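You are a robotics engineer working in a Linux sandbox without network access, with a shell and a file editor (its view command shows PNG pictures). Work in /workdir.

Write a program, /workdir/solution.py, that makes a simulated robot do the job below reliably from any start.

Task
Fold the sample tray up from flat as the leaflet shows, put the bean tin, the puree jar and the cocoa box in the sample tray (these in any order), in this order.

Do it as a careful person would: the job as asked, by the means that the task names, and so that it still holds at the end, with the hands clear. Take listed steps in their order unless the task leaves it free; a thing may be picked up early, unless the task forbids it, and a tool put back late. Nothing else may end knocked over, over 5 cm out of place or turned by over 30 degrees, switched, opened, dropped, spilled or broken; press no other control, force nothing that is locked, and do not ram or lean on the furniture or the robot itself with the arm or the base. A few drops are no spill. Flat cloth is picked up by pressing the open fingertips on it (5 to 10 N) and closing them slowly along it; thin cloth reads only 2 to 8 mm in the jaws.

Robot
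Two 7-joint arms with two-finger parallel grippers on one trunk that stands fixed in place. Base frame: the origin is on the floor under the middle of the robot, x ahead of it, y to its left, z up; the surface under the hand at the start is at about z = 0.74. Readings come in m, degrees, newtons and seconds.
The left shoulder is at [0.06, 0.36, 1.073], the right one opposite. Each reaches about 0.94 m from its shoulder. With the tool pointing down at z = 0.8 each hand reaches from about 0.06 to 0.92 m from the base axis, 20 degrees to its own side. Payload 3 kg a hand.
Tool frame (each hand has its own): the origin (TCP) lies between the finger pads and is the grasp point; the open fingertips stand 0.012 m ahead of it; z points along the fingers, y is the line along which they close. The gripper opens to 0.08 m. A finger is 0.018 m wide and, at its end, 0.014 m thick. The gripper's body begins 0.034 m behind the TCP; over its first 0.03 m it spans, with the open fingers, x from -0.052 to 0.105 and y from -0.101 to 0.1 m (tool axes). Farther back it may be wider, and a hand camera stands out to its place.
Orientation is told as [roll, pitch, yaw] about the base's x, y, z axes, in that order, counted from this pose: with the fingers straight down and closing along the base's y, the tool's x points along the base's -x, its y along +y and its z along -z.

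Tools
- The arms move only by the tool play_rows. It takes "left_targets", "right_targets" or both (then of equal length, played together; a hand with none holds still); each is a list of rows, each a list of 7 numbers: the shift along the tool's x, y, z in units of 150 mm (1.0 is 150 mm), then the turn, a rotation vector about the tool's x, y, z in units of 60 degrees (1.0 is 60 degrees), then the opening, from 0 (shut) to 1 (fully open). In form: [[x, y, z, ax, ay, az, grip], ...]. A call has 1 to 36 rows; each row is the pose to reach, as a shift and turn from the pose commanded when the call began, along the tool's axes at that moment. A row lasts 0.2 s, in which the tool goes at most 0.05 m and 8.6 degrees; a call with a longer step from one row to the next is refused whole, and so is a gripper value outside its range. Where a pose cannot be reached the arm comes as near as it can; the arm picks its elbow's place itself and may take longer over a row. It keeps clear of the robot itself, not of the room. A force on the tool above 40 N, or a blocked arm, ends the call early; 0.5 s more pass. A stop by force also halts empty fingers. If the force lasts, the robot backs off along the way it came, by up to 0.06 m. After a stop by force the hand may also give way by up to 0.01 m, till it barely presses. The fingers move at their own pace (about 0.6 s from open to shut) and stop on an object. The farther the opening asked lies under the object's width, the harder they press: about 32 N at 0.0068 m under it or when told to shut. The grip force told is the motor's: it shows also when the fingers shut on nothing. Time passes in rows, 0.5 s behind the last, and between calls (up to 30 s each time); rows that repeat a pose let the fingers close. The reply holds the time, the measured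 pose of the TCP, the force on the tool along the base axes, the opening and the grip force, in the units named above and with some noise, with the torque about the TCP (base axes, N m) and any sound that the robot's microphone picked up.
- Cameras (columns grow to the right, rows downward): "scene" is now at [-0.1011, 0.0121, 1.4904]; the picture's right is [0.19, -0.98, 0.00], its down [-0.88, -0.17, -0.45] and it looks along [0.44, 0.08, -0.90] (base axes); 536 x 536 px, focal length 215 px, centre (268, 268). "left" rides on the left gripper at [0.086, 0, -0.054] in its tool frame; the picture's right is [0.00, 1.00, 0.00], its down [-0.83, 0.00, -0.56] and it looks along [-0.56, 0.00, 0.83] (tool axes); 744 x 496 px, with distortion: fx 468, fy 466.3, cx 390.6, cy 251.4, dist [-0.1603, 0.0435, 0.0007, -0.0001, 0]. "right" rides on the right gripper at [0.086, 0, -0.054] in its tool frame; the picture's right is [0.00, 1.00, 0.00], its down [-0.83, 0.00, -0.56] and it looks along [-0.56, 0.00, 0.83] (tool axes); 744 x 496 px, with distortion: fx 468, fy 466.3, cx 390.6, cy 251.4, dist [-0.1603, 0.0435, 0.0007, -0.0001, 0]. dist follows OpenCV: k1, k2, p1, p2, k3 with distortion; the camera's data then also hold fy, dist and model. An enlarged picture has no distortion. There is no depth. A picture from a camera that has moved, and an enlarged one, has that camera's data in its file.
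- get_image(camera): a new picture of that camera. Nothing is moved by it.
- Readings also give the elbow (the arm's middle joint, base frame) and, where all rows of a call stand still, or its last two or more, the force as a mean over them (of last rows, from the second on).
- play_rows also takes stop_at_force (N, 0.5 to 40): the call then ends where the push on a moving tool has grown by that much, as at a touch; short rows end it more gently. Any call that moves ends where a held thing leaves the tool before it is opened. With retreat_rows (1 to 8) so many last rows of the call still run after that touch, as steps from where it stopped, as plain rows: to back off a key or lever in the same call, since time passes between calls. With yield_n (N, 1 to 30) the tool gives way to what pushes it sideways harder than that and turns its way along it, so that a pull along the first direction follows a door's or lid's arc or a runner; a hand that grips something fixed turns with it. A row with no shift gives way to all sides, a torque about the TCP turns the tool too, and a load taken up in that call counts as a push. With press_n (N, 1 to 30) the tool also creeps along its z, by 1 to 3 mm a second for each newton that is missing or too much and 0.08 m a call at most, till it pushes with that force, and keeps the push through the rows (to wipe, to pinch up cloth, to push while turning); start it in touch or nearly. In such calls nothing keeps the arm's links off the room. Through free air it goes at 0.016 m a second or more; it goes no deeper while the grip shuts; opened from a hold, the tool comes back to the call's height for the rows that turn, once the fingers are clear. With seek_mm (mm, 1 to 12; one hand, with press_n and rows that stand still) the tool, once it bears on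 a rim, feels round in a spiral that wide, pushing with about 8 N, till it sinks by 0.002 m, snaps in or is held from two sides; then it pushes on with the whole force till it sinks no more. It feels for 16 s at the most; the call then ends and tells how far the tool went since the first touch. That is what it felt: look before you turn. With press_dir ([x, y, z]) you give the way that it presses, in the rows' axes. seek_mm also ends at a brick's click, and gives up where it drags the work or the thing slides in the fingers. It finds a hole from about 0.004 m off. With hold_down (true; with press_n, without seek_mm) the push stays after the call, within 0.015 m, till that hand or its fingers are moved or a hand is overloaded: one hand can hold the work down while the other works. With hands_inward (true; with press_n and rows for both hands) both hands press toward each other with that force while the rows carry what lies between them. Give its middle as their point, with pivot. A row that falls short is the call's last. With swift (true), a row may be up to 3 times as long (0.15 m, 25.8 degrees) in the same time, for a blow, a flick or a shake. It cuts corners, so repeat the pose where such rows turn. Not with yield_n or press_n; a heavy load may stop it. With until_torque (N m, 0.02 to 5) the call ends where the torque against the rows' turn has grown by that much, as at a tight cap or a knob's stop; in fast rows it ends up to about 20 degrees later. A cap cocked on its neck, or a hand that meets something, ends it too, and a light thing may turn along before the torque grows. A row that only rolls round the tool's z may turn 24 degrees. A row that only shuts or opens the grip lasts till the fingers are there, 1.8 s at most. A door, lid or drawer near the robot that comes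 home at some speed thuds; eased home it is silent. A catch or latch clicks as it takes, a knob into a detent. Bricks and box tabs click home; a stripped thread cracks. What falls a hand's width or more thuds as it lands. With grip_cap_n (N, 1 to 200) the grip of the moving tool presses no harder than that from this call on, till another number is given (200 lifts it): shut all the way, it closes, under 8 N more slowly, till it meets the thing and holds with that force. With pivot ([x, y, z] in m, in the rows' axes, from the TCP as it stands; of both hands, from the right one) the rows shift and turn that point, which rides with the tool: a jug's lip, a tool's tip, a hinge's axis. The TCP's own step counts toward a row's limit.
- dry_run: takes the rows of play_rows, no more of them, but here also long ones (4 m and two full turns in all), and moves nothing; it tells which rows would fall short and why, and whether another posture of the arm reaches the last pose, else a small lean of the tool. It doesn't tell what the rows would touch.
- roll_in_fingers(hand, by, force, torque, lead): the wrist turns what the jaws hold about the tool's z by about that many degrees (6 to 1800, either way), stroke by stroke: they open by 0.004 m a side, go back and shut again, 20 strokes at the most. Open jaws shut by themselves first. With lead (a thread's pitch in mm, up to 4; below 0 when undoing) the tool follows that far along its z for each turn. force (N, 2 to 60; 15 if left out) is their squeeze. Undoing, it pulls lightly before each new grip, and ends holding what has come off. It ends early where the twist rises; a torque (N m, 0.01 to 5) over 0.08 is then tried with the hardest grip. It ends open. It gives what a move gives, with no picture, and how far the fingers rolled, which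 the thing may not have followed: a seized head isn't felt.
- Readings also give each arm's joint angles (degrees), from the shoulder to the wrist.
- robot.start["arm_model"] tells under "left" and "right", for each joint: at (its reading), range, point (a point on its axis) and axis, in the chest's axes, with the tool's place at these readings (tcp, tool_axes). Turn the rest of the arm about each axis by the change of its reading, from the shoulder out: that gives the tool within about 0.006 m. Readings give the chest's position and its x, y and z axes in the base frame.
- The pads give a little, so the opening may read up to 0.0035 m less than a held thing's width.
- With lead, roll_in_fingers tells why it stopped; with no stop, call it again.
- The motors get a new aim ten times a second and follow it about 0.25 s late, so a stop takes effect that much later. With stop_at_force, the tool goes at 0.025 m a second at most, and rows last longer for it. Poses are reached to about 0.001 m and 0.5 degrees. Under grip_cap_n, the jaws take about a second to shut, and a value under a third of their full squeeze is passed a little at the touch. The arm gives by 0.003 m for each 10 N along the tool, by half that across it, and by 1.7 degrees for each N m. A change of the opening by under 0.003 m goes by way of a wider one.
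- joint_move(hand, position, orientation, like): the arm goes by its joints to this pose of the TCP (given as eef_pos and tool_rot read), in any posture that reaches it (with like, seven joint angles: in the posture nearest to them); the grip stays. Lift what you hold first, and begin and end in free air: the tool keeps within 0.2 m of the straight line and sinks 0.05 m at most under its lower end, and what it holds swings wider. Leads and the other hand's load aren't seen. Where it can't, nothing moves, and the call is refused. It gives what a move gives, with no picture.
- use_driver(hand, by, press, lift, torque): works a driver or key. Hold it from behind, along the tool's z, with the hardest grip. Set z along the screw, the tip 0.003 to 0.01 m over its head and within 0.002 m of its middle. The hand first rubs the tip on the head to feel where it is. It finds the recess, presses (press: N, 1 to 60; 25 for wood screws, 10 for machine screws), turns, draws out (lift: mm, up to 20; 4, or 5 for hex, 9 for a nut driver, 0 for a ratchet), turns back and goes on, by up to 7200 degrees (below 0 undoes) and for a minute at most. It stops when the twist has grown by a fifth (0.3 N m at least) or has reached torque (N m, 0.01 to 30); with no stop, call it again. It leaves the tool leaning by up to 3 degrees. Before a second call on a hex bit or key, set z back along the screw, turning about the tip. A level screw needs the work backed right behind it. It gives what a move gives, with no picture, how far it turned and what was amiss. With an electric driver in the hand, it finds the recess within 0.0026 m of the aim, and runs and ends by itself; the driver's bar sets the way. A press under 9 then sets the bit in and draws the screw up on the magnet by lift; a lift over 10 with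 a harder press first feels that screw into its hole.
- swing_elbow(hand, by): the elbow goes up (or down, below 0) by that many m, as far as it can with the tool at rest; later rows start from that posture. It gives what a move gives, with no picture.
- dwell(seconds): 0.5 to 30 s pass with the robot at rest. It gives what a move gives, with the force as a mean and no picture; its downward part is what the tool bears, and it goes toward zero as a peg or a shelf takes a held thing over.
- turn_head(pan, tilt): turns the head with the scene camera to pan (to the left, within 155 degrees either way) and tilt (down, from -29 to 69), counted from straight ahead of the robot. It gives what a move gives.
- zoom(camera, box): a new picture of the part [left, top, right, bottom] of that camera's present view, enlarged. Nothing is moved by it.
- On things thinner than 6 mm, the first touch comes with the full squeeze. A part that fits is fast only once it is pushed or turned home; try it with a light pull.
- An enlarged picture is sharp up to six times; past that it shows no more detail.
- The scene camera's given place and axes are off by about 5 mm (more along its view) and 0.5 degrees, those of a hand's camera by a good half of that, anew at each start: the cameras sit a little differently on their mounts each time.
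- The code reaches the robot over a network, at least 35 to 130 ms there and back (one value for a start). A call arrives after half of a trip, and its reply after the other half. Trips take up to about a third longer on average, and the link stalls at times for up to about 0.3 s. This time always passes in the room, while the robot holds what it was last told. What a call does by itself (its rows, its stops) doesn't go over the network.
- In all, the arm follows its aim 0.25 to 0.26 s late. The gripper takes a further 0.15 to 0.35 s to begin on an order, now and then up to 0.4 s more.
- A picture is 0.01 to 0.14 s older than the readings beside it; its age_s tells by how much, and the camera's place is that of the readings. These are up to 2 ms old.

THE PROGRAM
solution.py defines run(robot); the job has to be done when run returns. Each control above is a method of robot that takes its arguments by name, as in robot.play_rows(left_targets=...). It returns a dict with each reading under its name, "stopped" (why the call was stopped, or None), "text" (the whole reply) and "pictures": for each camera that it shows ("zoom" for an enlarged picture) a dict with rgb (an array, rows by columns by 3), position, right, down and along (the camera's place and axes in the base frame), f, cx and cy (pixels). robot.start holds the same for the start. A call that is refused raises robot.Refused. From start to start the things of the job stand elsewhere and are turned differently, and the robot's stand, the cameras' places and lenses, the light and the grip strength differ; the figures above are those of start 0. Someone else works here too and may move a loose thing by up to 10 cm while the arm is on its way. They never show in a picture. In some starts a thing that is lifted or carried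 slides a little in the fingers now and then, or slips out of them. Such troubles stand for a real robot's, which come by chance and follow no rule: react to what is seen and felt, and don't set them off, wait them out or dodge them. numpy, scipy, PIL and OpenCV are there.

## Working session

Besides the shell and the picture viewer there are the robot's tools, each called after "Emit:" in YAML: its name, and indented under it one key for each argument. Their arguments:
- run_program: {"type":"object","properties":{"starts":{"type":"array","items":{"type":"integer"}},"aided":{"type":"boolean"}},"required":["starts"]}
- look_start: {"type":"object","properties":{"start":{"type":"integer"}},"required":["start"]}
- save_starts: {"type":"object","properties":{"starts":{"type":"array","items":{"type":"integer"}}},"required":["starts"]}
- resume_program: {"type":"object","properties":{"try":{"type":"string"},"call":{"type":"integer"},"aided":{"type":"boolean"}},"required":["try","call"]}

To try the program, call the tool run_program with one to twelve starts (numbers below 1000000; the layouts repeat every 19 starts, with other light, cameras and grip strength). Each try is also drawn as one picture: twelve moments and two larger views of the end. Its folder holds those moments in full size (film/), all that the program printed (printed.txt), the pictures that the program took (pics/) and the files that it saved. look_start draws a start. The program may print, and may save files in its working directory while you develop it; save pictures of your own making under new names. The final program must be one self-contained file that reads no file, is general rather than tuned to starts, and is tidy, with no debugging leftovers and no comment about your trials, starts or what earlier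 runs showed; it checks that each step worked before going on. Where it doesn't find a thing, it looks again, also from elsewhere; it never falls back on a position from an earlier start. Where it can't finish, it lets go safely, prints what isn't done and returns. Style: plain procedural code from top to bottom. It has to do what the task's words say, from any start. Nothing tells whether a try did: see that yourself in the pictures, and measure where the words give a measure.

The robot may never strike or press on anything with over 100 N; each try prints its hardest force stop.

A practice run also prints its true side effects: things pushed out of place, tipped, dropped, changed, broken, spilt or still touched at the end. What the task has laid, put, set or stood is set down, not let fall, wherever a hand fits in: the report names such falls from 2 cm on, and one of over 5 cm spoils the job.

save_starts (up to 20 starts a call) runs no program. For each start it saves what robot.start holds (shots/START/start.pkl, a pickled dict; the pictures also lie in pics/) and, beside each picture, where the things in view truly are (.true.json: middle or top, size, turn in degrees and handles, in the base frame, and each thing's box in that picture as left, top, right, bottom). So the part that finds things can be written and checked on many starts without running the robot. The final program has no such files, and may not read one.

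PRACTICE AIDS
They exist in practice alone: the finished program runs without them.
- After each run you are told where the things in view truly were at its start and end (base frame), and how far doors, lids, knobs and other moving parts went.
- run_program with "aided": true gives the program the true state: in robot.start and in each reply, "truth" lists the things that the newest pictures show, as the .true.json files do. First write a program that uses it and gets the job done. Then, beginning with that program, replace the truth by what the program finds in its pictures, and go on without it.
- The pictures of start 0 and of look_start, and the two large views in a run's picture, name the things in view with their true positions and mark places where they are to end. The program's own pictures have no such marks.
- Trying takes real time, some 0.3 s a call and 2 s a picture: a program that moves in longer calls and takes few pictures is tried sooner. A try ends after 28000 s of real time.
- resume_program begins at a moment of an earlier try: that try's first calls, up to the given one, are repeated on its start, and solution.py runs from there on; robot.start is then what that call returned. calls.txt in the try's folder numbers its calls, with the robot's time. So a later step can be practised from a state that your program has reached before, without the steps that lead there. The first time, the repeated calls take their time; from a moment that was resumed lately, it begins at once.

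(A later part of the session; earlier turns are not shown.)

```bash
cd /workdir; sed -n 330,760p src/d_job.py
```

```text
    """Draw the blank over the table by its standing near wall."""
    inspect(bot)
    x = -WALL_CREASE - 38 * cos(bot.folds[NEAR])
    travel(bot, {"left": PARKED["left"], "right": pose_in(bot.tray, x, 0, 70, 90, 0.6)})
    if play(bot, {"right": [shifted(bot, "right", dz=-44)]}, 5, stop_at_force=5):
        raise Trouble("the fingers met something beside the near wall")
    play(bot, {"right": [shifted(bot, "right", grip=0)]}, rest=7, grip_cap_n=GRIP)
    if finger_gap(bot, "right") < 0.7:
        raise Trouble("the near wall is not in the fingers")
    play(bot, {"right": [shifted(bot, "right", dz=1.5), pose_in(goal, x, 0, 27.5, 90, 0)]}, 5, 2)
    play(bot, {"right": [shifted(bot, "right", grip=0.6)]}, rest=4)
    play(bot, {"right": [shifted(bot, "right", dz=50)]}, 15, 0)


def bring_blank(bot, spots):
    """Bring the blank to the first of the spots, with the way to all of them cleared."""
    for _ in range(6):
        make_room(bot, spots)
        dx, dy, turn = abs(bot.tray - spots[0])
        if dx < 12 and dy < 30 and turn < 4:
            return
        try:
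            (drag if bot.folds[NEAR] > 70 else slide)(bot, spots[0])
        except Trouble as trouble:
            print(f"Moving the blank: {trouble}.")
            let_go(bot)
    raise Trouble("the blank could not be slid to a free spot")


def end_pose(bot, hand, y, z, grip):
    """A pose on the tray's axis at a hand's own end, with the fingers closing along the tray."""
    return pose_in(bot.tray, 0, SIDES[hand] * y, z, 0, grip)


def over_walls(bot, hand):
    """Where a hand waits with its palm just over the tops of both long walls."""
    return pose_in(bot.tray, 0, SIDES[hand] * 68, 22, -90 * SIDES[hand], 0)


def hold_tray(bot, hand):
    """Hold the tray down: with the fingertips on the flat card, or with the palm on both long walls."""
    if bot.aim[hand][6] == 1:
        touch_down(bot, hand, 1.0)
        bear_down(bot, hand, 22)
        return
    if not play(bot, {hand: [shifted(bot, hand, dz=5 - bot.aim[hand][2])]}, 1.0, 0, stop_at_force=3):
        raise Trouble("the palm did not find the long walls")
    # The palm takes the walls' tops along as the arm gives. It is steered to leave both equally upright,
    # since a wall that leans out lifts its ears into the way of the end walls.
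    goal = to_frame(bot.tray, measured(bot, hand)[0])[0] + 0.4 * (bot.folds[FAR] - bot.folds[NEAR])
    for give in (2.5, 0):
        miss = goal - to_frame(bot.tray, measured(bot, hand)[0])[0]
        if give or abs(miss) > 0.8:
            bear_down(bot, hand, 22, miss - give)


def finger_back(bot, hand, inward):
    """In the tray's frame, the lower edge of the shut fingers' side that faces inward."""
    tips, axes = measured(bot, hand)
    lead = np.sign(axes[:, 1] @ to_world((0, 0, bot.tray[2]), inward))
    return to_frame(bot.tray, tips + lead * FINGER * axes[:, 1])


def meet_edge(bot, hand, inward, ground):
    """Creep along the table until the fingers bear on the card's edge."""
    for _ in range(45):
        height = finger_back(bot, hand, inward)[2] - ground
        on_card = height > 1 and force(bot, hand)[2] > 3
        dx, dy, _ = inward * (0.6 * (height < 1) - 1.5 * on_card)
        dz = 0.3 * (force(bot, hand)[2] > 1.5) - 0.4 * (height > 0.6)
        play(bot, {hand: [shifted(bot, hand, dx, dy, dz)]}, rest=2)
        push = -force(bot, hand) @ inward - 0.8 * max(force(bot, hand)[2], 0)
        if push > 3.6 and finger_back(bot, hand, inward)[2] < ground + 0.8:
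            return
    raise Trouble("the fingers did not meet the card's edge")


def lift_panel(bot, hand, holder, inward, edge):
    """From just off a flat panel's edge, pin the tray and push the edge up until the panel stands upright."""
    touch_down(bot, hand)
    ground = finger_back(bot, hand, inward)[2]
    play(bot, {hand: [shifted(bot, hand, dz=1.5)]}, rest=3)
    hold_tray(bot, holder)
    spare = -finger_back(bot, hand, inward) @ inward - edge - 5
    play(bot, {hand: [shifted(bot, hand, *inward * spare)]}, 2, 0)
    meet_edge(bot, hand, inward, ground)
    error = np.clip(finger_back(bot, hand, inward) @ inward + edge, -5, 5)
    bot.tray = np.array([*to_world(bot.tray, inward[:2] * error), bot.tray[2]])
    path = []
    for angle in (*np.arange(1, 10, 1.5), *np.arange(11, 84, 3)):
        # The shrinking radius takes the fingers under the panel.
        radius = np.interp(angle, [0, 15, 45, 60, 75, 90], [57, 55, 53.5, 51, 47, 45])
        path.append(shifted(bot, hand, *inward[:2] * (57 - radius * cos(angle)), radius * sin(angle)))
    play(bot, {hand: path}, rest=2)


def crease_long_wall(bot, side, peak):
    """While the left hand pins the base, the right lifts a long wall and bends it well past upright."""
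    def finger(x, z):
        return pose_in(bot.tray, side * (x + FINGER), -65, z, 90, 0)

    def arc(start, stop):
        return [finger(67 + 45 * cos(angle), 1 + 45 * sin(angle)) for angle in np.linspace(start, stop, 12)]

    edge, flat = WALL_CREASE + WALL_HEIGHT, bot.folds[side] < 25
    travel(bot, {"left": end_pose(bot, "left", 108, 7, 1), "right": finger(edge + 11, 6 if flat else 12)})
    if side not in bot.loose:
        bot.loose.append(side)
    if flat:
        lift_panel(bot, "right", "left", np.array([-side, 0, 0]), edge)
    else:
        hold_tray(bot, "left")
        play(bot, {"right": arc(20, 85)}, 6, 0)
    play(bot, {"right": arc(90, peak)}, rest=0)
    note(bot, bot.robot.dwell(seconds=12))
    play(bot, {"right": arc(peak, 65)}, rest=0)


def next_peak(bot, crease):
    """How far to bend a crease: farther than last time if it has sprung back too far since."""
    if crease not in bot.peaks:
        bot.peaks[crease] = 151 if crease in (NEAR, FAR) else 149
    elif bot.folds[crease] > 55:
        bot.peaks[crease] = min(bot.peaks[crease] + 88 - bot.folds[crease], 163)
    return bot.peaks[crease]


def raise_long_wall(bot, side):
    """One go at a long wall. True if it then stands."""
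    bring_blank(bot, folding_spots(bot.table)[side == FAR:])
    inspect(bot)
    if bot.folds[side] < 80:
        crease_long_wall(bot, side, next_peak(bot, side))
        inspect(bot)
    return bot.folds[side] >= 80


def crease_ear(bot, hand, side, peak):
    """Push an ear round its crease with the shut fingers, well past square."""
    end = SIDES[hand]

    def finger(angle, z=36):
        radius = np.interp(angle, [40, 85], [48, 40])
        x = WALL_CREASE + 0.5 - radius * sin(angle) + cos(angle) + FINGER * np.clip(5 * cos(angle), -1, 1)
        y = EAR_CREASE + radius * cos(angle) + sin(angle) + 9 * np.clip(5 * sin(angle), -1, 1)
        return pose_in(bot.tray, side * x, end * y, z, -90 * end, 0)

    travel(bot, {hand: finger(-26, 68)})
    if play(bot, {hand: [finger(-26)]}, 4, 0, stop_at_force=5):
        raise Trouble("the fingers came down on an ear")
    if (side, end) not in bot.loose:
        bot.loose.append((side, end))
    play(bot, {hand: [finger(angle) for angle in np.linspace(-26, peak, 35)]}, 8, 0)
    note(bot, bot.robot.dwell(seconds=12))
    play(bot, {hand: [finger(angle) for angle in np.linspace(peak, 70, 10)] + [finger(70, 85)]}, 25, 0)


def fold_ears(bot, hand, holder):
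    """One go at the two ears at a hand's end. True if both then stay square."""
    end = SIDES[hand]
    ears = [(FAR, end), (NEAR, end)]
    make_room(bot)
    inspect(bot)
    if any(bot.folds[ear] < 81 for ear in ears):
        waiting = pose_in(bot.tray, 0, end * 170, TRAVEL_HEIGHT, -90 * end, 0)
        travel(bot, {holder: over_walls(bot, holder), hand: waiting})
        hold_tray(bot, holder)
        for ear in ears:
            if bot.folds[ear] < 81:
                crease_ear(bot, hand, ear[0], next_peak(bot, ear))
        inspect(bot)
    return all(bot.folds[ear] >= 81 for ear in ears)


def back_at(bot, hand, y, z, grip=0.0, roll=0.0):
    """A pose at a hand's own end, leaning outward by `roll`, with the tip of the inner finger's back at y, z."""
    end, offset = SIDES[hand], FINGER + 40 * grip
    return pose_in(bot.tray, 0, end * (y + offset * cos(roll)), z - offset * sin(roll), 0, grip, roll=-end * roll)


def pad_at(bot, hand, y, z, grip, roll):
    """The same, with the tip of the outer finger's pad at y, z."""
    offset = FINGER + 80 * grip
    return back_at(bot, hand, y - offset * cos(roll), z + offset * sin(roll), grip, roll)


def raise_fresh_end(bot, hand, holder, slope):
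    """Lift an end's inner wall and push on it until the outer wall has risen enough for a finger to get under it."""
    first = back_at(bot, hand, FLAP_EDGE + 11, 6 if slope < 25 else 12)
    travel(bot, {holder: over_walls(bot, holder), hand: first})
    if slope < 25:
        lift_panel(bot, hand, holder, np.array([0, -SIDES[hand], 0]), FLAP_EDGE)
    else:
        hold_tray(bot, holder)
        play(bot, {hand: [back_at(bot, hand, 166 + 45 * cos(a), 45 * sin(a)) for a in range(20, 81, 5)]}, 5, 0)
    # The finger leans away before it slides down, or its back would wedge on the wall's edge.
    path = [back_at(bot, hand, 176, 47, 0, 22), back_at(bot, hand, 174, 32, 0, 22)]
    for angle in range(25, 101, 3):
        radius, roll = np.interp(angle, [75, 100], [71, 75]), np.interp(angle, [25, 90], [22, 40])
        grip = np.interp(angle, [25, 70], [0, 0.9])
        path.append(back_at(bot, hand, END_CREASE + radius * cos(angle), 1.5 + radius * sin(angle), grip, roll))
    play(bot, {hand: path}, 4, 0)
    scoop = np.linspace((160, 20, 0.9), (120, 38, 0.5), 12)
    play(bot, {hand: [pad_at(bot, hand, y, z, grip, 40) for y, z, grip in scoop]}, rest=0)


def raise_bent_end(bot, hand, holder):
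    """An inner wall that has been bent before is too limp to pull the outer one up; the outer finger does that."""
    travel(bot, {holder: over_walls(bot, holder), hand: pad_at(bot, hand, 215, 62, 1, 40)})
    hold_tray(bot, holder)
    if bot.folds["outer", SIDES[hand]] < 70:
        way = [(174, 13), (160, 13), (145, 24), (128, 37), (107, 42)]
        play(bot, {hand: [pad_at(bot, hand, y, z, 1, 40) for y, z in way]}, 4, 10)
        play(bot, {hand: [pad_at(bot, hand, y, z, 1, 40) for y, z in ((150, 50), (215, 90))]}, 8, 0)
    play(bot, {hand: [pad_at(bot, hand, 235, 36, 0.5, 40)]}, 10, 3)
    play(bot, {hand: [pad_at(bot, hand, 120, 38, 0.5, 40)]}, 3, 0)


def roll_end(bot, hand, holder):
    """Stand an end's outer wall against the ears and roll the inner wall over them, between the fingers."""
    slope = bot.folds["outer", SIDES[hand]] + bot.folds["inner", SIDES[hand]]
    if slope < 85:
        raise_fresh_end(bot, hand, holder, slope)
    else:
        raise_bent_end(bot, hand, holder)
    play(bot, {hand: [pad_at(bot, hand, 108, 38, 0.5, 35), pad_at(bot, hand, 108, 22, 0.5, 20)]}, 3, 0)
    closing = zip((109, 110, 111, 112), (0.45, 0.39, 0.31, 0.22), (15, 10, 5, 0))
    play(bot, {hand: [pad_at(bot, hand, y, 22, grip, roll) for y, grip, roll in closing]}, rest=0)


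def pinch_end(bot, hand):
    """Squeeze the end wall's leaves together, and correct the tray's place by where they are felt."""
    insist(bot, {hand: [end_pose(bot, hand, END_WALL, 22, 0.2)]}, 4, 3)
    for newtons in (10, 20, 35):
        insist(bot, {hand: [end_pose(bot, hand, END_WALL, 22, 0)]}, rest=8, grip_cap_n=newtons)
        if finger_gap(bot, hand) < 6.8:
            break
    if not 4 < finger_gap(bot, hand) < 16:
        raise Trouble("the end wall is not folded between the fingers")
    for _ in range(4):
        push = force(bot, hand)[1] - SIDES[hand] * 1.0
        if abs(push) < 1.5:
            return
        bot.tray = np.array([*to_world(bot.tray, (0, np.clip(push / 2.5, -3, 3))), bot.tray[2]])
        insist(bot, {hand: [end_pose(bot, hand, END_WALL, 22, 0)]}, 1, 4)


def press_tabs(bot, hand):
    """Hold the end wall's leaves so that the tabs stand over the slots, and press its top down with the palm."""
    for gap, lean in ((4.2, 2), (5, 2), (3.5, 1), (5.6, 3), (4.2, 4), (6.2, 2)):
        pinch_end(bot, hand)
        # The fingers just lay the inner wall against the ears: a hard grip or lean would take up the palm's push.
        y, z, grip = END_WALL, 14.5, gap / 80
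        insist(bot, {hand: [end_pose(bot, hand, y - 1, 22, 0.13), end_pose(bot, hand, y - 1, 16.5, 0.13)]}, 2, 3)
        insist(bot, {hand: [end_pose(bot, hand, y, 16.5, grip)]}, rest=8, grip_cap_n=12)
        for _ in range(12):
            if bot.clicks >= 2:
                break
            insist(bot, {hand: [end_pose(bot, hand, y, z, grip)]}, 0.5, 2)
            _, outward, upward = force(bot, hand) * (1, SIDES[hand], 1)
            y += np.clip((outward - lean) / 8, -0.4, 0.8)
            z -= np.clip((31 - upward) / 7, -1, 1.8)
        insist(bot, {hand: [end_pose(bot, hand, y, measured(bot, hand)[0][2] + 0.5, grip)]}, 2, 2)
        if bot.clicks >= 2:
            return


def close_end(bot, hand, holder):
    """One go at the double wall at a hand's end. True if it then stands by itself, locked by its tabs."""
    end = SIDES[hand]
    outer, inner = ("outer", end), ("inner", end)
    if outer in bot.loose:
        make_room(bot)
        inspect(bot)
    elif fold_ears(bot, hand, holder):
        bot.loose = [crease for crease in bot.loose if crease not in ((NEAR, end), (FAR, end))] + [outer, inner]
    else:
        return False
    if bot.folds[outer] < 78:
        bot.clicks = 0
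    if bot.clicks < 2:
        roll_end(bot, hand, holder)
        press_tabs(bot, hand)
        let_go(bot)
        inspect(bot)
    if bot.folds[outer] < 78:
        return False
    bot.loose = bot.loose[:-2]
    bot.folds.update({outer: 90, inner: 180, (NEAR, end): 90, (FAR, end): 90})
    return True


# ---------------------------------------------------------------- packing

def take_stock(bot, wanted):
    """Note where things stand in the tray. If one that belongs there is not seen, look over the whole table."""
    view = inspect(bot)
    inside = distance_to_area(grid(PLAN_XS, PLAN_YS, 0), bot.tray, -60, 60, -96, 96) < 0
    expected, bot.packed = {wanted, *bot.packed}, {}
    for name in sorted(THINGS, key=lambda name: name in bot.slipped):
        frame = find_thing(bot, name, [view], inside)
        if frame is not None:
            bot.packed[name] = frame
    if expected - set(bot.packed):
        survey(bot)
        # Glare may hide a thing from above that the head camera sees in the tray.
        for name in [name for name, frame in bot.things.items() if in_tray(bot, frame)]:
            bot.packed[name] = bot.things.pop(name)


def footprint(name, frame):
    """Points at the middle and round the rim of a thing."""
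    thing, angles = THINGS[name], np.arange(0, 360, 22.5)
    rim = np.stack([cos(angles), sin(angles)], -1)
    if thing.length != thing.width:
        rim /= abs(rim).max(axis=1, keepdims=True)
    return to_world(frame, np.vstack([rim, [0, 0]]) * (thing.width / 2, thing.length / 2))


def free_place(bot, name, hand):
    """A frame in the tray for a held thing: near its usual place, with room for it and for the fingers."""
    thing = THINGS[name]
    gripped = finger_gap(bot, hand) / 2
    across, fingers = (thing.length + thing.width) / 2 - gripped, gripped + 9 + FINGER
    taken = [to_frame(bot.tray, footprint(other, frame)) for other, frame in bot.packed.items()]
    usual_turn = 0 if across > gripped + 8 else -90 * SIDES[hand]

    def score(place):
        corners = to_world(place, [(across, gripped), (-across, gripped), (9, fingers), (-9, fingers),
                                   (across, -gripped), (-across, -gripped), (9, -fingers), (-9, -fingers)])
        gaps = [7, ((63, 98) - abs(corners)).min()]
        for points in taken:
            gaps.append(distance_to_area(points, place, -across, across, -gripped, gripped).min())
            gaps.append(distance_to_area(points, place, -9, 9, -fingers, fingers).min())
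        return min(gaps) - 0.03 * np.hypot(place[0], place[1] - thing.place) - (place[2] != usual_turn)

    x, y, turn = max(((x, y, turn) for x in range(-36, 37, 6) for y in range(-72, 73, 3)
                      for turn in (0, -90 * SIDES[hand])), key=score)
    return (*to_world(bot.tray, (x, y)), bot.tray[2] + turn)


def pack(bot, name):
    """One go at standing a thing in the tray. True if it is then seen there."""
    take_stock(bot, name)
    if name in bot.packed:
        if name not in bot.dropped:
            return True
        # It has only fallen in, so it is taken up again and set down properly.
        bot.things[name] = bot.packed.pop(name)
        park(bot)
    if name not in bot.things:
        raise Trouble(f"the {name} is not found")
    hand = hand_for(bot.things[name])
    if lean_for(bot.things[name]):
        put_aside(bot, name, [bot.tray, bot.tray])
        return False
    grasp(bot, name, hand)
    move_thing(bot, name, hand, free_place(bot, name, hand))
    take_stock(bot, name)
    return name in bot.packed


# ---------------------------------------------------------------- the job

def keep_trying(bot, words, step, *arguments):
    """Repeat a step until it has worked, letting go after each mishap. False if it never does."""
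    for _ in range(9):
        try:
            let_go(bot)
            if step(bot, *arguments):
                return True
        except (Trouble, bot.robot.Refused) as trouble:
            print(f"Trying to {words}: {trouble}.")
    print(f"Could not {words}.")
    return False


def get_bearings(bot):
    """Bring the blank in front of the robot, and correct all three cameras by it."""
    survey(bot)
    for _ in range(3):
        bring_blank(bot, folding_spots(bot.table))
        afar = survey(bot)
        inspect(bot)
        if calibrate(bot):
            break
    error = afar[:2] - bot.tray[:2]
    if 4 < np.linalg.norm(error) < 30:
        bot.head_error, bot.table = bot.head_error + error, None
        survey(bot)
    return True


def centre_blank(bot):
    bring_blank(bot, folding_spots(bot.table)[2:])
    return True


def clear_hands(bot):
    park(bot)
    return True


def fold_tray(bot):
    return (keep_trying(bot, "bring the blank to a free spot", get_bearings)
            and keep_trying(bot, "raise the near long wall", raise_long_wall, NEAR)
            and keep_trying(bot, "raise the far long wall", raise_long_wall, FAR)
            and keep_trying(bot, "bring the blank within reach of both hands", centre_blank)
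            and keep_trying(bot, "fold the right ears", fold_ears, "right", "left")
            and keep_trying(bot, "fold the left ears", fold_ears, "left", "right")
            and keep_trying(bot, "lock the right end wall", close_end, "right", "left")
            and keep_trying(bot, "lock the left end wall", close_end, "left", "right"))


def run(robot):
    bot = SimpleNamespace(robot=robot, reading=robot.start, aim={}, origin={}, clicks=0, head=None, table=None,
                          tray=np.zeros(3), folds=dict(FLAT), loose=[], peaks={},
                          head_error=np.zeros(2), camera_error={hand: np.zeros(3) for hand in SIDES},
                          things={}, missed={}, packed={}, upright={}, slipped=set(), dropped=set())
    for hand in SIDES:
        bot.aim[hand] = np.array([0, 0, 0, 0, 0, 0, 1.0])
        take_measured_pose(bot, hand)
    folded = fold_tray(bot)
    if folded:
        for name in THINGS:
            keep_trying(bot, f"put the {name} in the tray", pack, name)
    keep_trying(bot, "clear the hands", clear_hands)
    undone = ["folding the tray"] * (not folded) + [f"packing the {name}" for name in THINGS if name not in bot.packed]
    print(f"Not done: {', '.join(undone)}." if undone else "The tray is folded, and all three things stand in it.")
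```

View /workdir/runs/074_start3014/film.png

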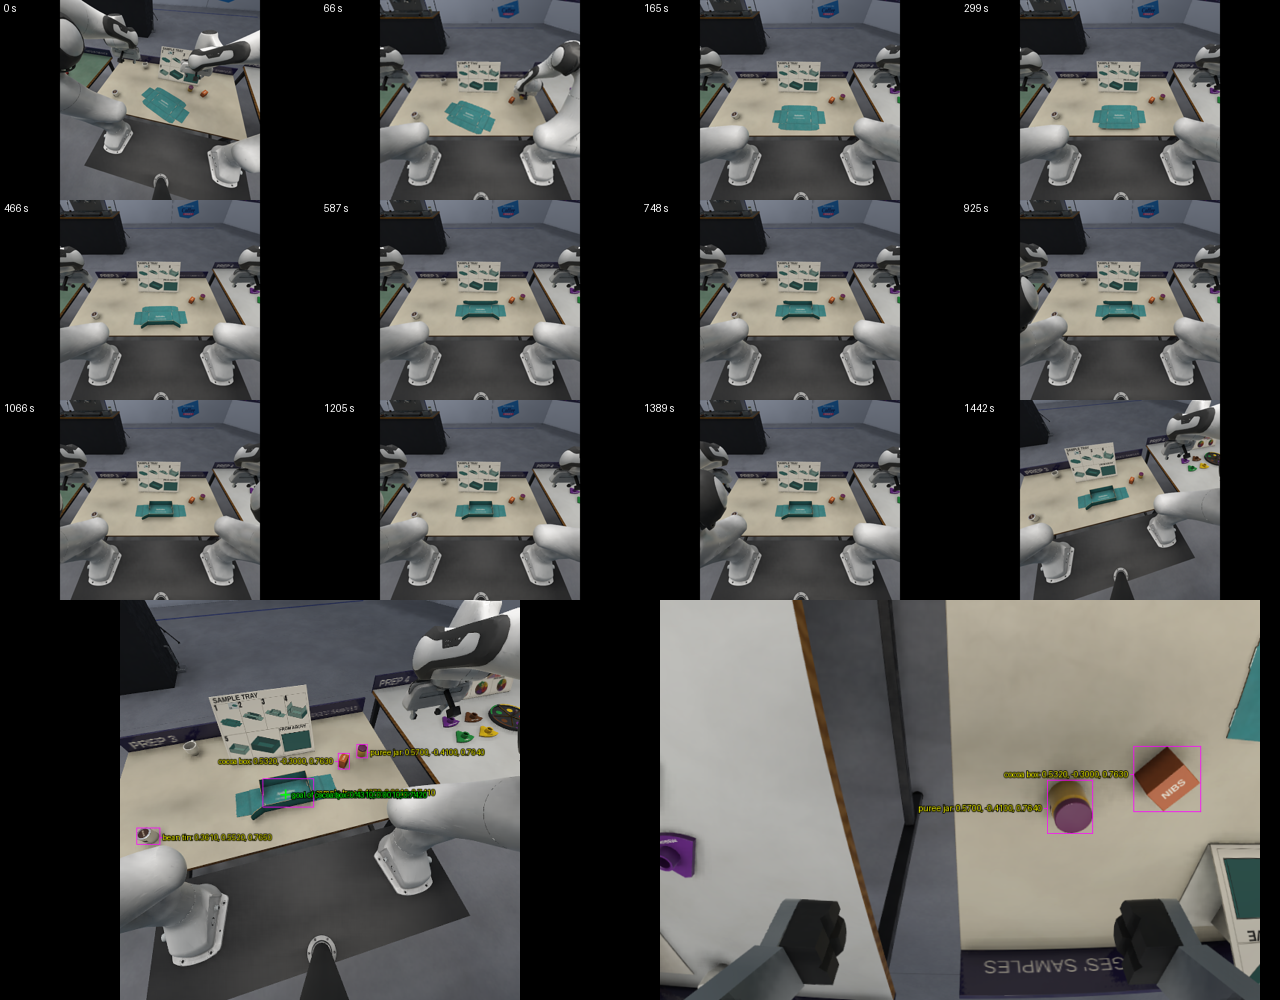

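```bash
cd /workdir; ls runs/074_start3014/pics | grep png | tr '\n' ' '; echo; cut -c1-150 runs/074_start3014/calls.txt | sed -n 1,20p; wc -l runs/074_start3014/calls.txt; cat dev/mont.py
```

```text
000_left.png 000_right.png 000_scene.png 006_scene.png 007_zoom.png 008_zoom.png 009_zoom.png 010_scene.png 011_zoom.png 012_zoom.png 013_zoom.png 017_right.png 030_scene.png 031_zoom.png 032_zoom.png 033_zoom.png 037_right.png 054_scene.png 055_zoom.png 056_zoom.png 057_zoom.png 087_scene.png 088_zoom.png 089_zoom.png 090_zoom.png 109_scene.png 110_zoom.png 111_zoom.png 112_zoom.png 113_scene.png 114_zoom.png 115_zoom.png 116_zoom.png 121_left.png 124_left.png 127_left.png 131_left.png 137_right.png 141_right.png 146_right.png 149_scene.png 150_zoom.png 151_zoom.png 152_zoom.png 153_scene.png 154_zoom.png 155_zoom.png 156_zoom.png 160_left.png 196_left.png 199_scene.png 200_zoom.png 201_zoom.png 202_zoom.png 205_left.png 239_scene.png 240_zoom.png 241_zoom.png 242_zoom.png 263_scene.png 264_zoom.png 265_zoom.png 266_zoom.png 270_left.png 286_left.png 290_scene.png 291_zoom.png 292_zoom.png 293_zoom.png 297_left.png 328_left.png 333_scene.png 334_zoom.png 335_zoom.png 336_zoom.png 340_left.png 353_scene.png 354_zoom.png 355_zoom.png 356_zoom.png 357_scene.png 358_zoom.png 359_zoom.png 360_zoom.png 364_left.png 389_scene.png 390_zoom.png 391_zoom.png 392_zoom.png 396_left.png 414_scene.png 415_zoom.png 416_zoom.png 417_zoom.png 421_left.png 439_scene.png 440_zoom.png 441_zoom.png 442_zoom.png 446_left.png 465_scene.png 466_zoom.png 467_zoom.png 468_zoom.png 472_left.png 490_scene.png 491_zoom.png 492_zoom.png 493_zoom.png 497_left.png 514_scene.png 515_zoom.png 516_zoom.png 517_zoom.png 521_left.png 540_scene.png 541_zoom.png 542_zoom.png 543_zoom.png 547_left.png 565_left.png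 568_scene.png 569_zoom.png 570_zoom.png 571_zoom.png 575_left.png 600_scene.png 601_zoom.png 602_zoom.png 603_zoom.png 607_left.png 625_scene.png 626_zoom.png 627_zoom.png 628_zoom.png 632_left.png 650_scene.png 651_zoom.png 652_zoom.png 653_zoom.png 657_left.png 675_scene.png 676_zoom.png 677_zoom.png 678_zoom.png 682_left.png 699_scene.png 700_zoom.png 701_zoom.png 702_zoom.png 706_left.png 723_scene.png 724_zoom.png 725_zoom.png 726_zoom.png 730_left.png 749_scene.png 750_zoom.png 751_zoom.png 752_zoom.png 756_left.png 773_scene.png 774_zoom.png 775_zoom.png 776_zoom.png 778_scene.png 779_zoom.png 780_zoom.png 781_zoom.png 783_scene.png 784_zoom.png 785_zoom.png 786_zoom.png 790_left.png 
1 3.4 s play_rows
2 4.4 s swing_elbow
3 5.8 s play_rows
4 7.1 s turn_head
5 7.2 s get_image
6 7.8 s zoom
7 7.9 s zoom
8 8.0 s zoom
9 9.8 s get_image
10 10.1 s zoom
11 10.2 s zoom
12 10.4 s zoom
13 15.6 s play_rows
14 17.8 s play_rows
15 17.9 s get_image
16 19.9 s play_rows
17 22.9 s play_rows
18 26.5 s play_rows
19 28.3 s play_rows
20 31.0 s play_rows
758 runs/074_start3014/calls.txt
import sys,glob,os
from PIL import Image,ImageDraw
run=sys.argv[1]
if run=='last': run=sorted(glob.glob('/workdir/runs/*'))[-1]
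else: run=glob.glob(f'/workdir/runs/{run}*')[0]
pat=sys.argv[2] if len(sys.argv)>2 else 'zoom'
w=int(sys.argv[3]) if len(sys.argv)>3 else 400
cols=int(sys.argv[4]) if len(sys.argv)>4 else 4
lo=int(sys.argv[5]) if len(sys.argv)>5 else 1
hi=int(sys.argv[6]) if len(sys.argv)>6 else 9999
fs=[f for f in sorted(glob.glob(run+'/pics/*.png')) if any(p in os.path.basename(f) for p in pat.split(',')) and lo<=int(os.path.basename(f).split('_')[0])<=hi]
ims=[Image.open(f) for f in fs]
ims=[i.resize((w,int(w*i.height/i.width)),Image.LANCZOS) for i in ims]
h=max(i.height for i in ims)
W=Image.new('RGB',(w*min(cols,len(ims)),h*((len(ims)+cols-1)//cols)))
for k,(f,i) in enumerate(zip(fs,ims)):
    ImageDraw.Draw(i).text((3,3),os.path.basename(f)[:-4],fill=(255,255,0)); W.paste(i,(w*(k%cols),h*(k//cols)))
W.save('/tmp/a.png');print(run,len(ims),W.size)
```

```bash
cd /workdir; python3 dev/mont.py 074_start3014 left 500 3 160 580
```

```text
/workdir/runs/074_start3014 18 (1500, 1998)
```

View /tmp/a.png

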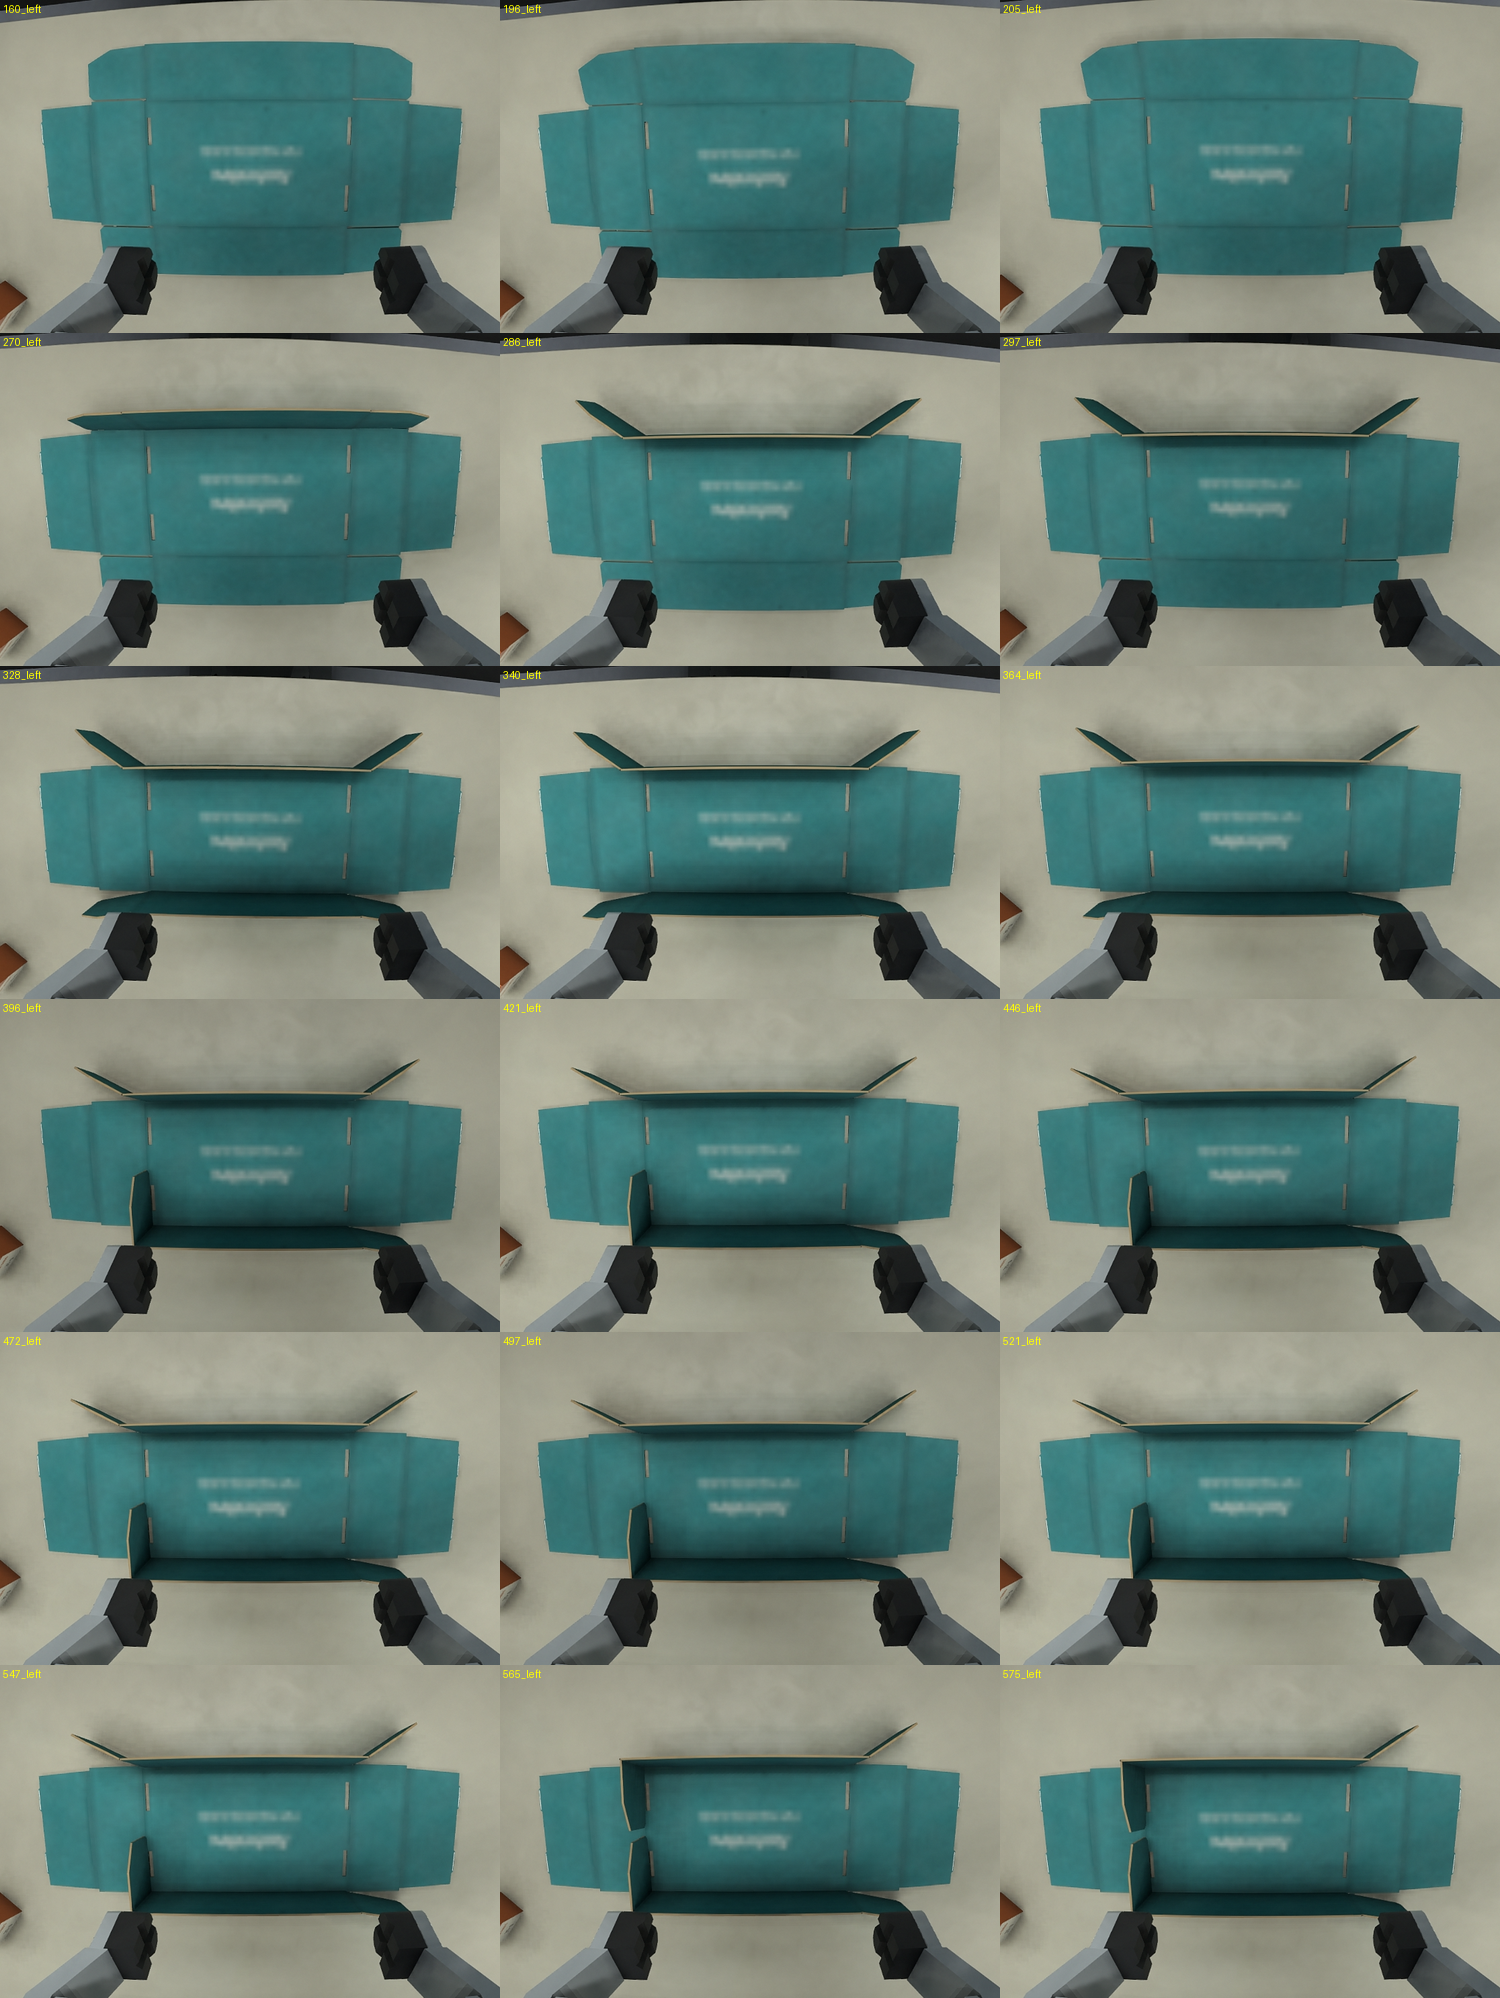

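```bash
cd /workdir; ls runs/074_start3013/pics | grep png | tr '\n' ' ' | tail -c 1200; echo; python3 dev/mont.py 074_start3013 left 500 3 330 9999
```

```text
6_scene.png 207_zoom.png 208_zoom.png 209_zoom.png 213_left.png 252_scene.png 253_zoom.png 254_zoom.png 255_zoom.png 259_left.png 288_scene.png 289_zoom.png 290_zoom.png 291_zoom.png 309_scene.png 310_zoom.png 311_zoom.png 312_zoom.png 331_scene.png 332_zoom.png 333_zoom.png 334_zoom.png 338_left.png 382_left.png 385_scene.png 386_zoom.png 387_zoom.png 388_zoom.png 392_left.png 432_left.png 436_scene.png 437_zoom.png 438_zoom.png 439_zoom.png 443_left.png 457_scene.png 458_zoom.png 459_zoom.png 460_zoom.png 461_scene.png 462_zoom.png 463_zoom.png 464_zoom.png 468_left.png 496_left.png 499_scene.png 500_zoom.png 501_zoom.png 502_zoom.png 506_left.png 533_left.png 537_scene.png 538_zoom.png 539_zoom.png 540_zoom.png 544_left.png 568_scene.png 569_zoom.png 570_zoom.png 571_zoom.png 575_left.png 622_left.png 627_scene.png 628_zoom.png 629_zoom.png 630_zoom.png 635_left.png 663_scene.png 664_zoom.png 665_zoom.png 666_zoom.png 670_left.png 709_scene.png 711_scene.png 713_scene.png 715_scene.png 717_scene.png 719_scene.png 721_scene.png 723_scene.png 725_scene.png 727_scene.png 729_scene.png 731_scene.png 733_scene.png 735_scene.png 737_scene.png 739_scene.png 741_scene.png 743_scene.png 
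/workdir/runs/074_start3013 14 (1500, 1665)
```

View /tmp/a.png

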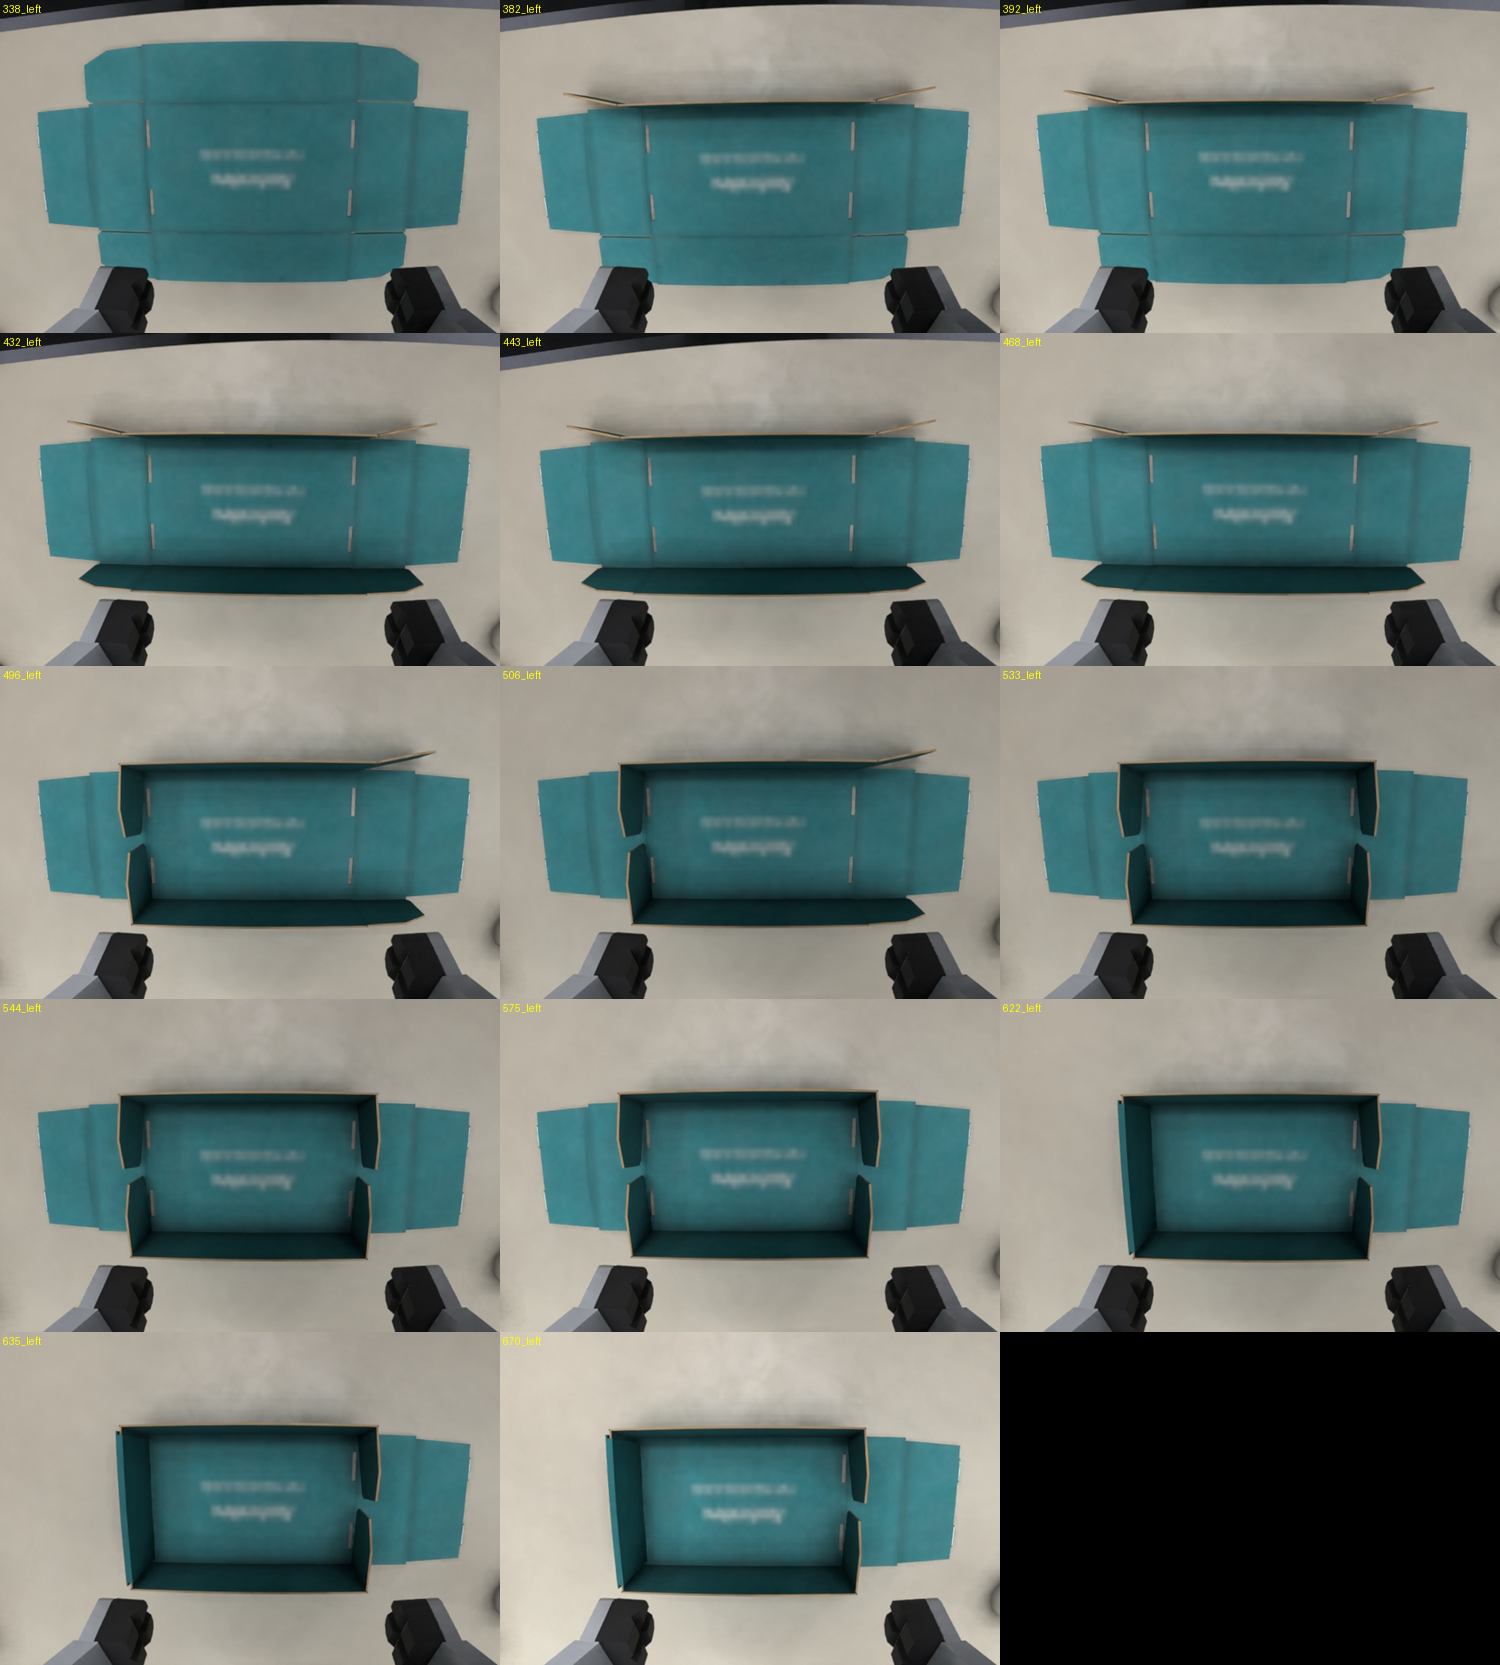

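```bash
cd /workdir; python3 - <<'E'
from PIL import Image
import glob
fs=['runs/074_start3013/pics/%s_scene.png'%n for n in (663,709,711,713)]
W=Image.new('RGB',(1440,960))
for k,f in enumerate(fs):
    W.paste(Image.open(f).crop((148,200,388,360)).resize((720,480),Image.LANCZOS),(720*(k%2),480*(k//2)))
W.save('/tmp/a.png')
E
sed -n 590,700p runs/074_start3013/calls.txt | tr '\n' ';'; cat dev/b.sh; cat dev/r7.py
```

```text
590 1054.0 s play_rows;591 1055.4 s play_rows;592 1056.6 s play_rows;593 1057.8 s play_rows;594 1058.9 s play_rows;595 1060.1 s play_rows;596 1061.3 s play_rows;597 1062.5 s play_rows;598 1063.7 s play_rows;599 1064.8 s play_rows;600 1066.0 s play_rows;601 1067.2 s play_rows;602 1068.4 s play_rows;603 1069.5 s play_rows;604 1070.7 s play_rows;605 1071.6 s play_rows;606 1073.8 s play_rows;607 1075.3 s play_rows;608 1079.3 s play_rows;609 1080.7 s play_rows;610 1081.7 s play_rows;611 1081.8 s get_image;612 1082.0 s zoom;613 1082.1 s zoom;614 1082.2 s zoom;615 1087.7 s play_rows;616 1088.6 s swing_elbow;617 1090.0 s play_rows;618 1090.0 s get_image;619 1094.8 s play_rows;620 1096.5 s play_rows;621 1097.5 s play_rows;622 1101.7 s play_rows;623 1103.0 s play_rows;624 1106.4 s play_rows;625 1108.6 s play_rows;626 1109.6 s play_rows;627 1110.8 s play_rows;628 1111.9 s play_rows;629 1113.1 s play_rows;630 1114.3 s play_rows;631 1115.5 s play_rows;632 1116.6 s play_rows;633 1117.8 s play_rows;634 1119.0 s play_rows;635 1120.2 s play_rows;636 1121.4 s play_rows;637 1122.5 s play_rows;638 1123.7 s play_rows;639 1124.9 s play_rows;640 1126.1 s play_rows;641 1133.2 s play_rows;642 1141.0 s play_rows;643 1142.2 s play_rows;644 1145.2 s play_rows;645 1148.1 s play_rows;646 1149.1 s play_rows;647 1150.2 s play_rows;648 1152.8 s play_rows;649 1154.4 s play_rows;650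 1156.8 s play_rows;651 1158.3 s play_rows;652 1162.3 s play_rows;653 1163.3 s swing_elbow;654 1164.7 s play_rows;655 1165.7 s play_rows;656 1165.8 s get_image;657 1167.1 s turn_head;658 1167.2 s get_image;659 1168.8 s turn_head;660 1168.9 s get_image;661 1170.2 s turn_head;662 1170.3 s get_image;663 1171.7 s turn_head;664 1171.8 s get_image;665 1173.4 s turn_head;666 1173.5 s get_image;667 1174.9 s turn_head;668 1175.0 s get_image;669 1176.3 s turn_head;670 1176.4 s get_image;671 1178.0 s turn_head;672 1178.1 s get_image;673 1179.5 s turn_head;674 1179.5 s get_image;675 1181.0 s turn_head;676 1181.0 s get_image;677 1182.6 s turn_head;678 1182.7 s get_image;679 1184.1 s turn_head;680 1184.2 s get_image;681 1185.5 s turn_head;682 1185.6 s get_image;683 1187.2 s turn_head;684 1187.3 s get_image;685 1188.7 s turn_head;686 1188.8 s get_image;687 1190.2 s turn_head;688 1190.2 s get_image;689 1191.8 s turn_head;690 1191.9 s get_image;#!/bin/bash
# b.sh [final | extra.py [state.pkl]]
cd /workdir; cat src/a_head.py src/b_vision.py src/c_motion.py src/d_job.py > solution.py
if [ "$1" != final ]; then cat dev/wrap.py >> solution.py
 if [ -n "$2" ]; then python3 -c "
import sys,base64,zlib;print('import base64,zlib;STATE=_pk.loads(zlib.decompress(base64.b64decode(%r)))'%base64.b64encode(zlib.compress(open(sys.argv[1],'rb').read())))" $2 >> solution.py; fi
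 if [ -n "$1" ]; then cat $1 >> solution.py; fi; fi
python3 -m py_compile solution.py
def main(robot):
    STATE.pop('last_dropped',None)
    bot=_resume(robot,STATE);bot.reading=robot.dwell(seconds=0.5)
    for h in SIDES:take_measured_pose(bot,h)
    def again(name):
        bot.slipped.add(name);bot.dropped.add(name)
        _log('RESULT',name,keep_trying(bot,'redo '+name,pack,name))
    for name in THINGS:again(name)
    for name,p in(('bean tin',(14,62,-60)),('puree jar',(-16,-62,70)),('cocoa box',(8,0,80))):
        take_stock(bot,name);bot.things[name]=bot.packed.pop(name);park(bot);h=hand_for(bot.things[name])
        try:
            grasp(bot,name,h);move_thing(bot,name,h,(*to_world(bot.tray,p[:2]),bot.tray[2]+p[2]))
        except Trouble as t:_log('SETUP',t);let_go(bot)
        again(name)
    park(bot)
```

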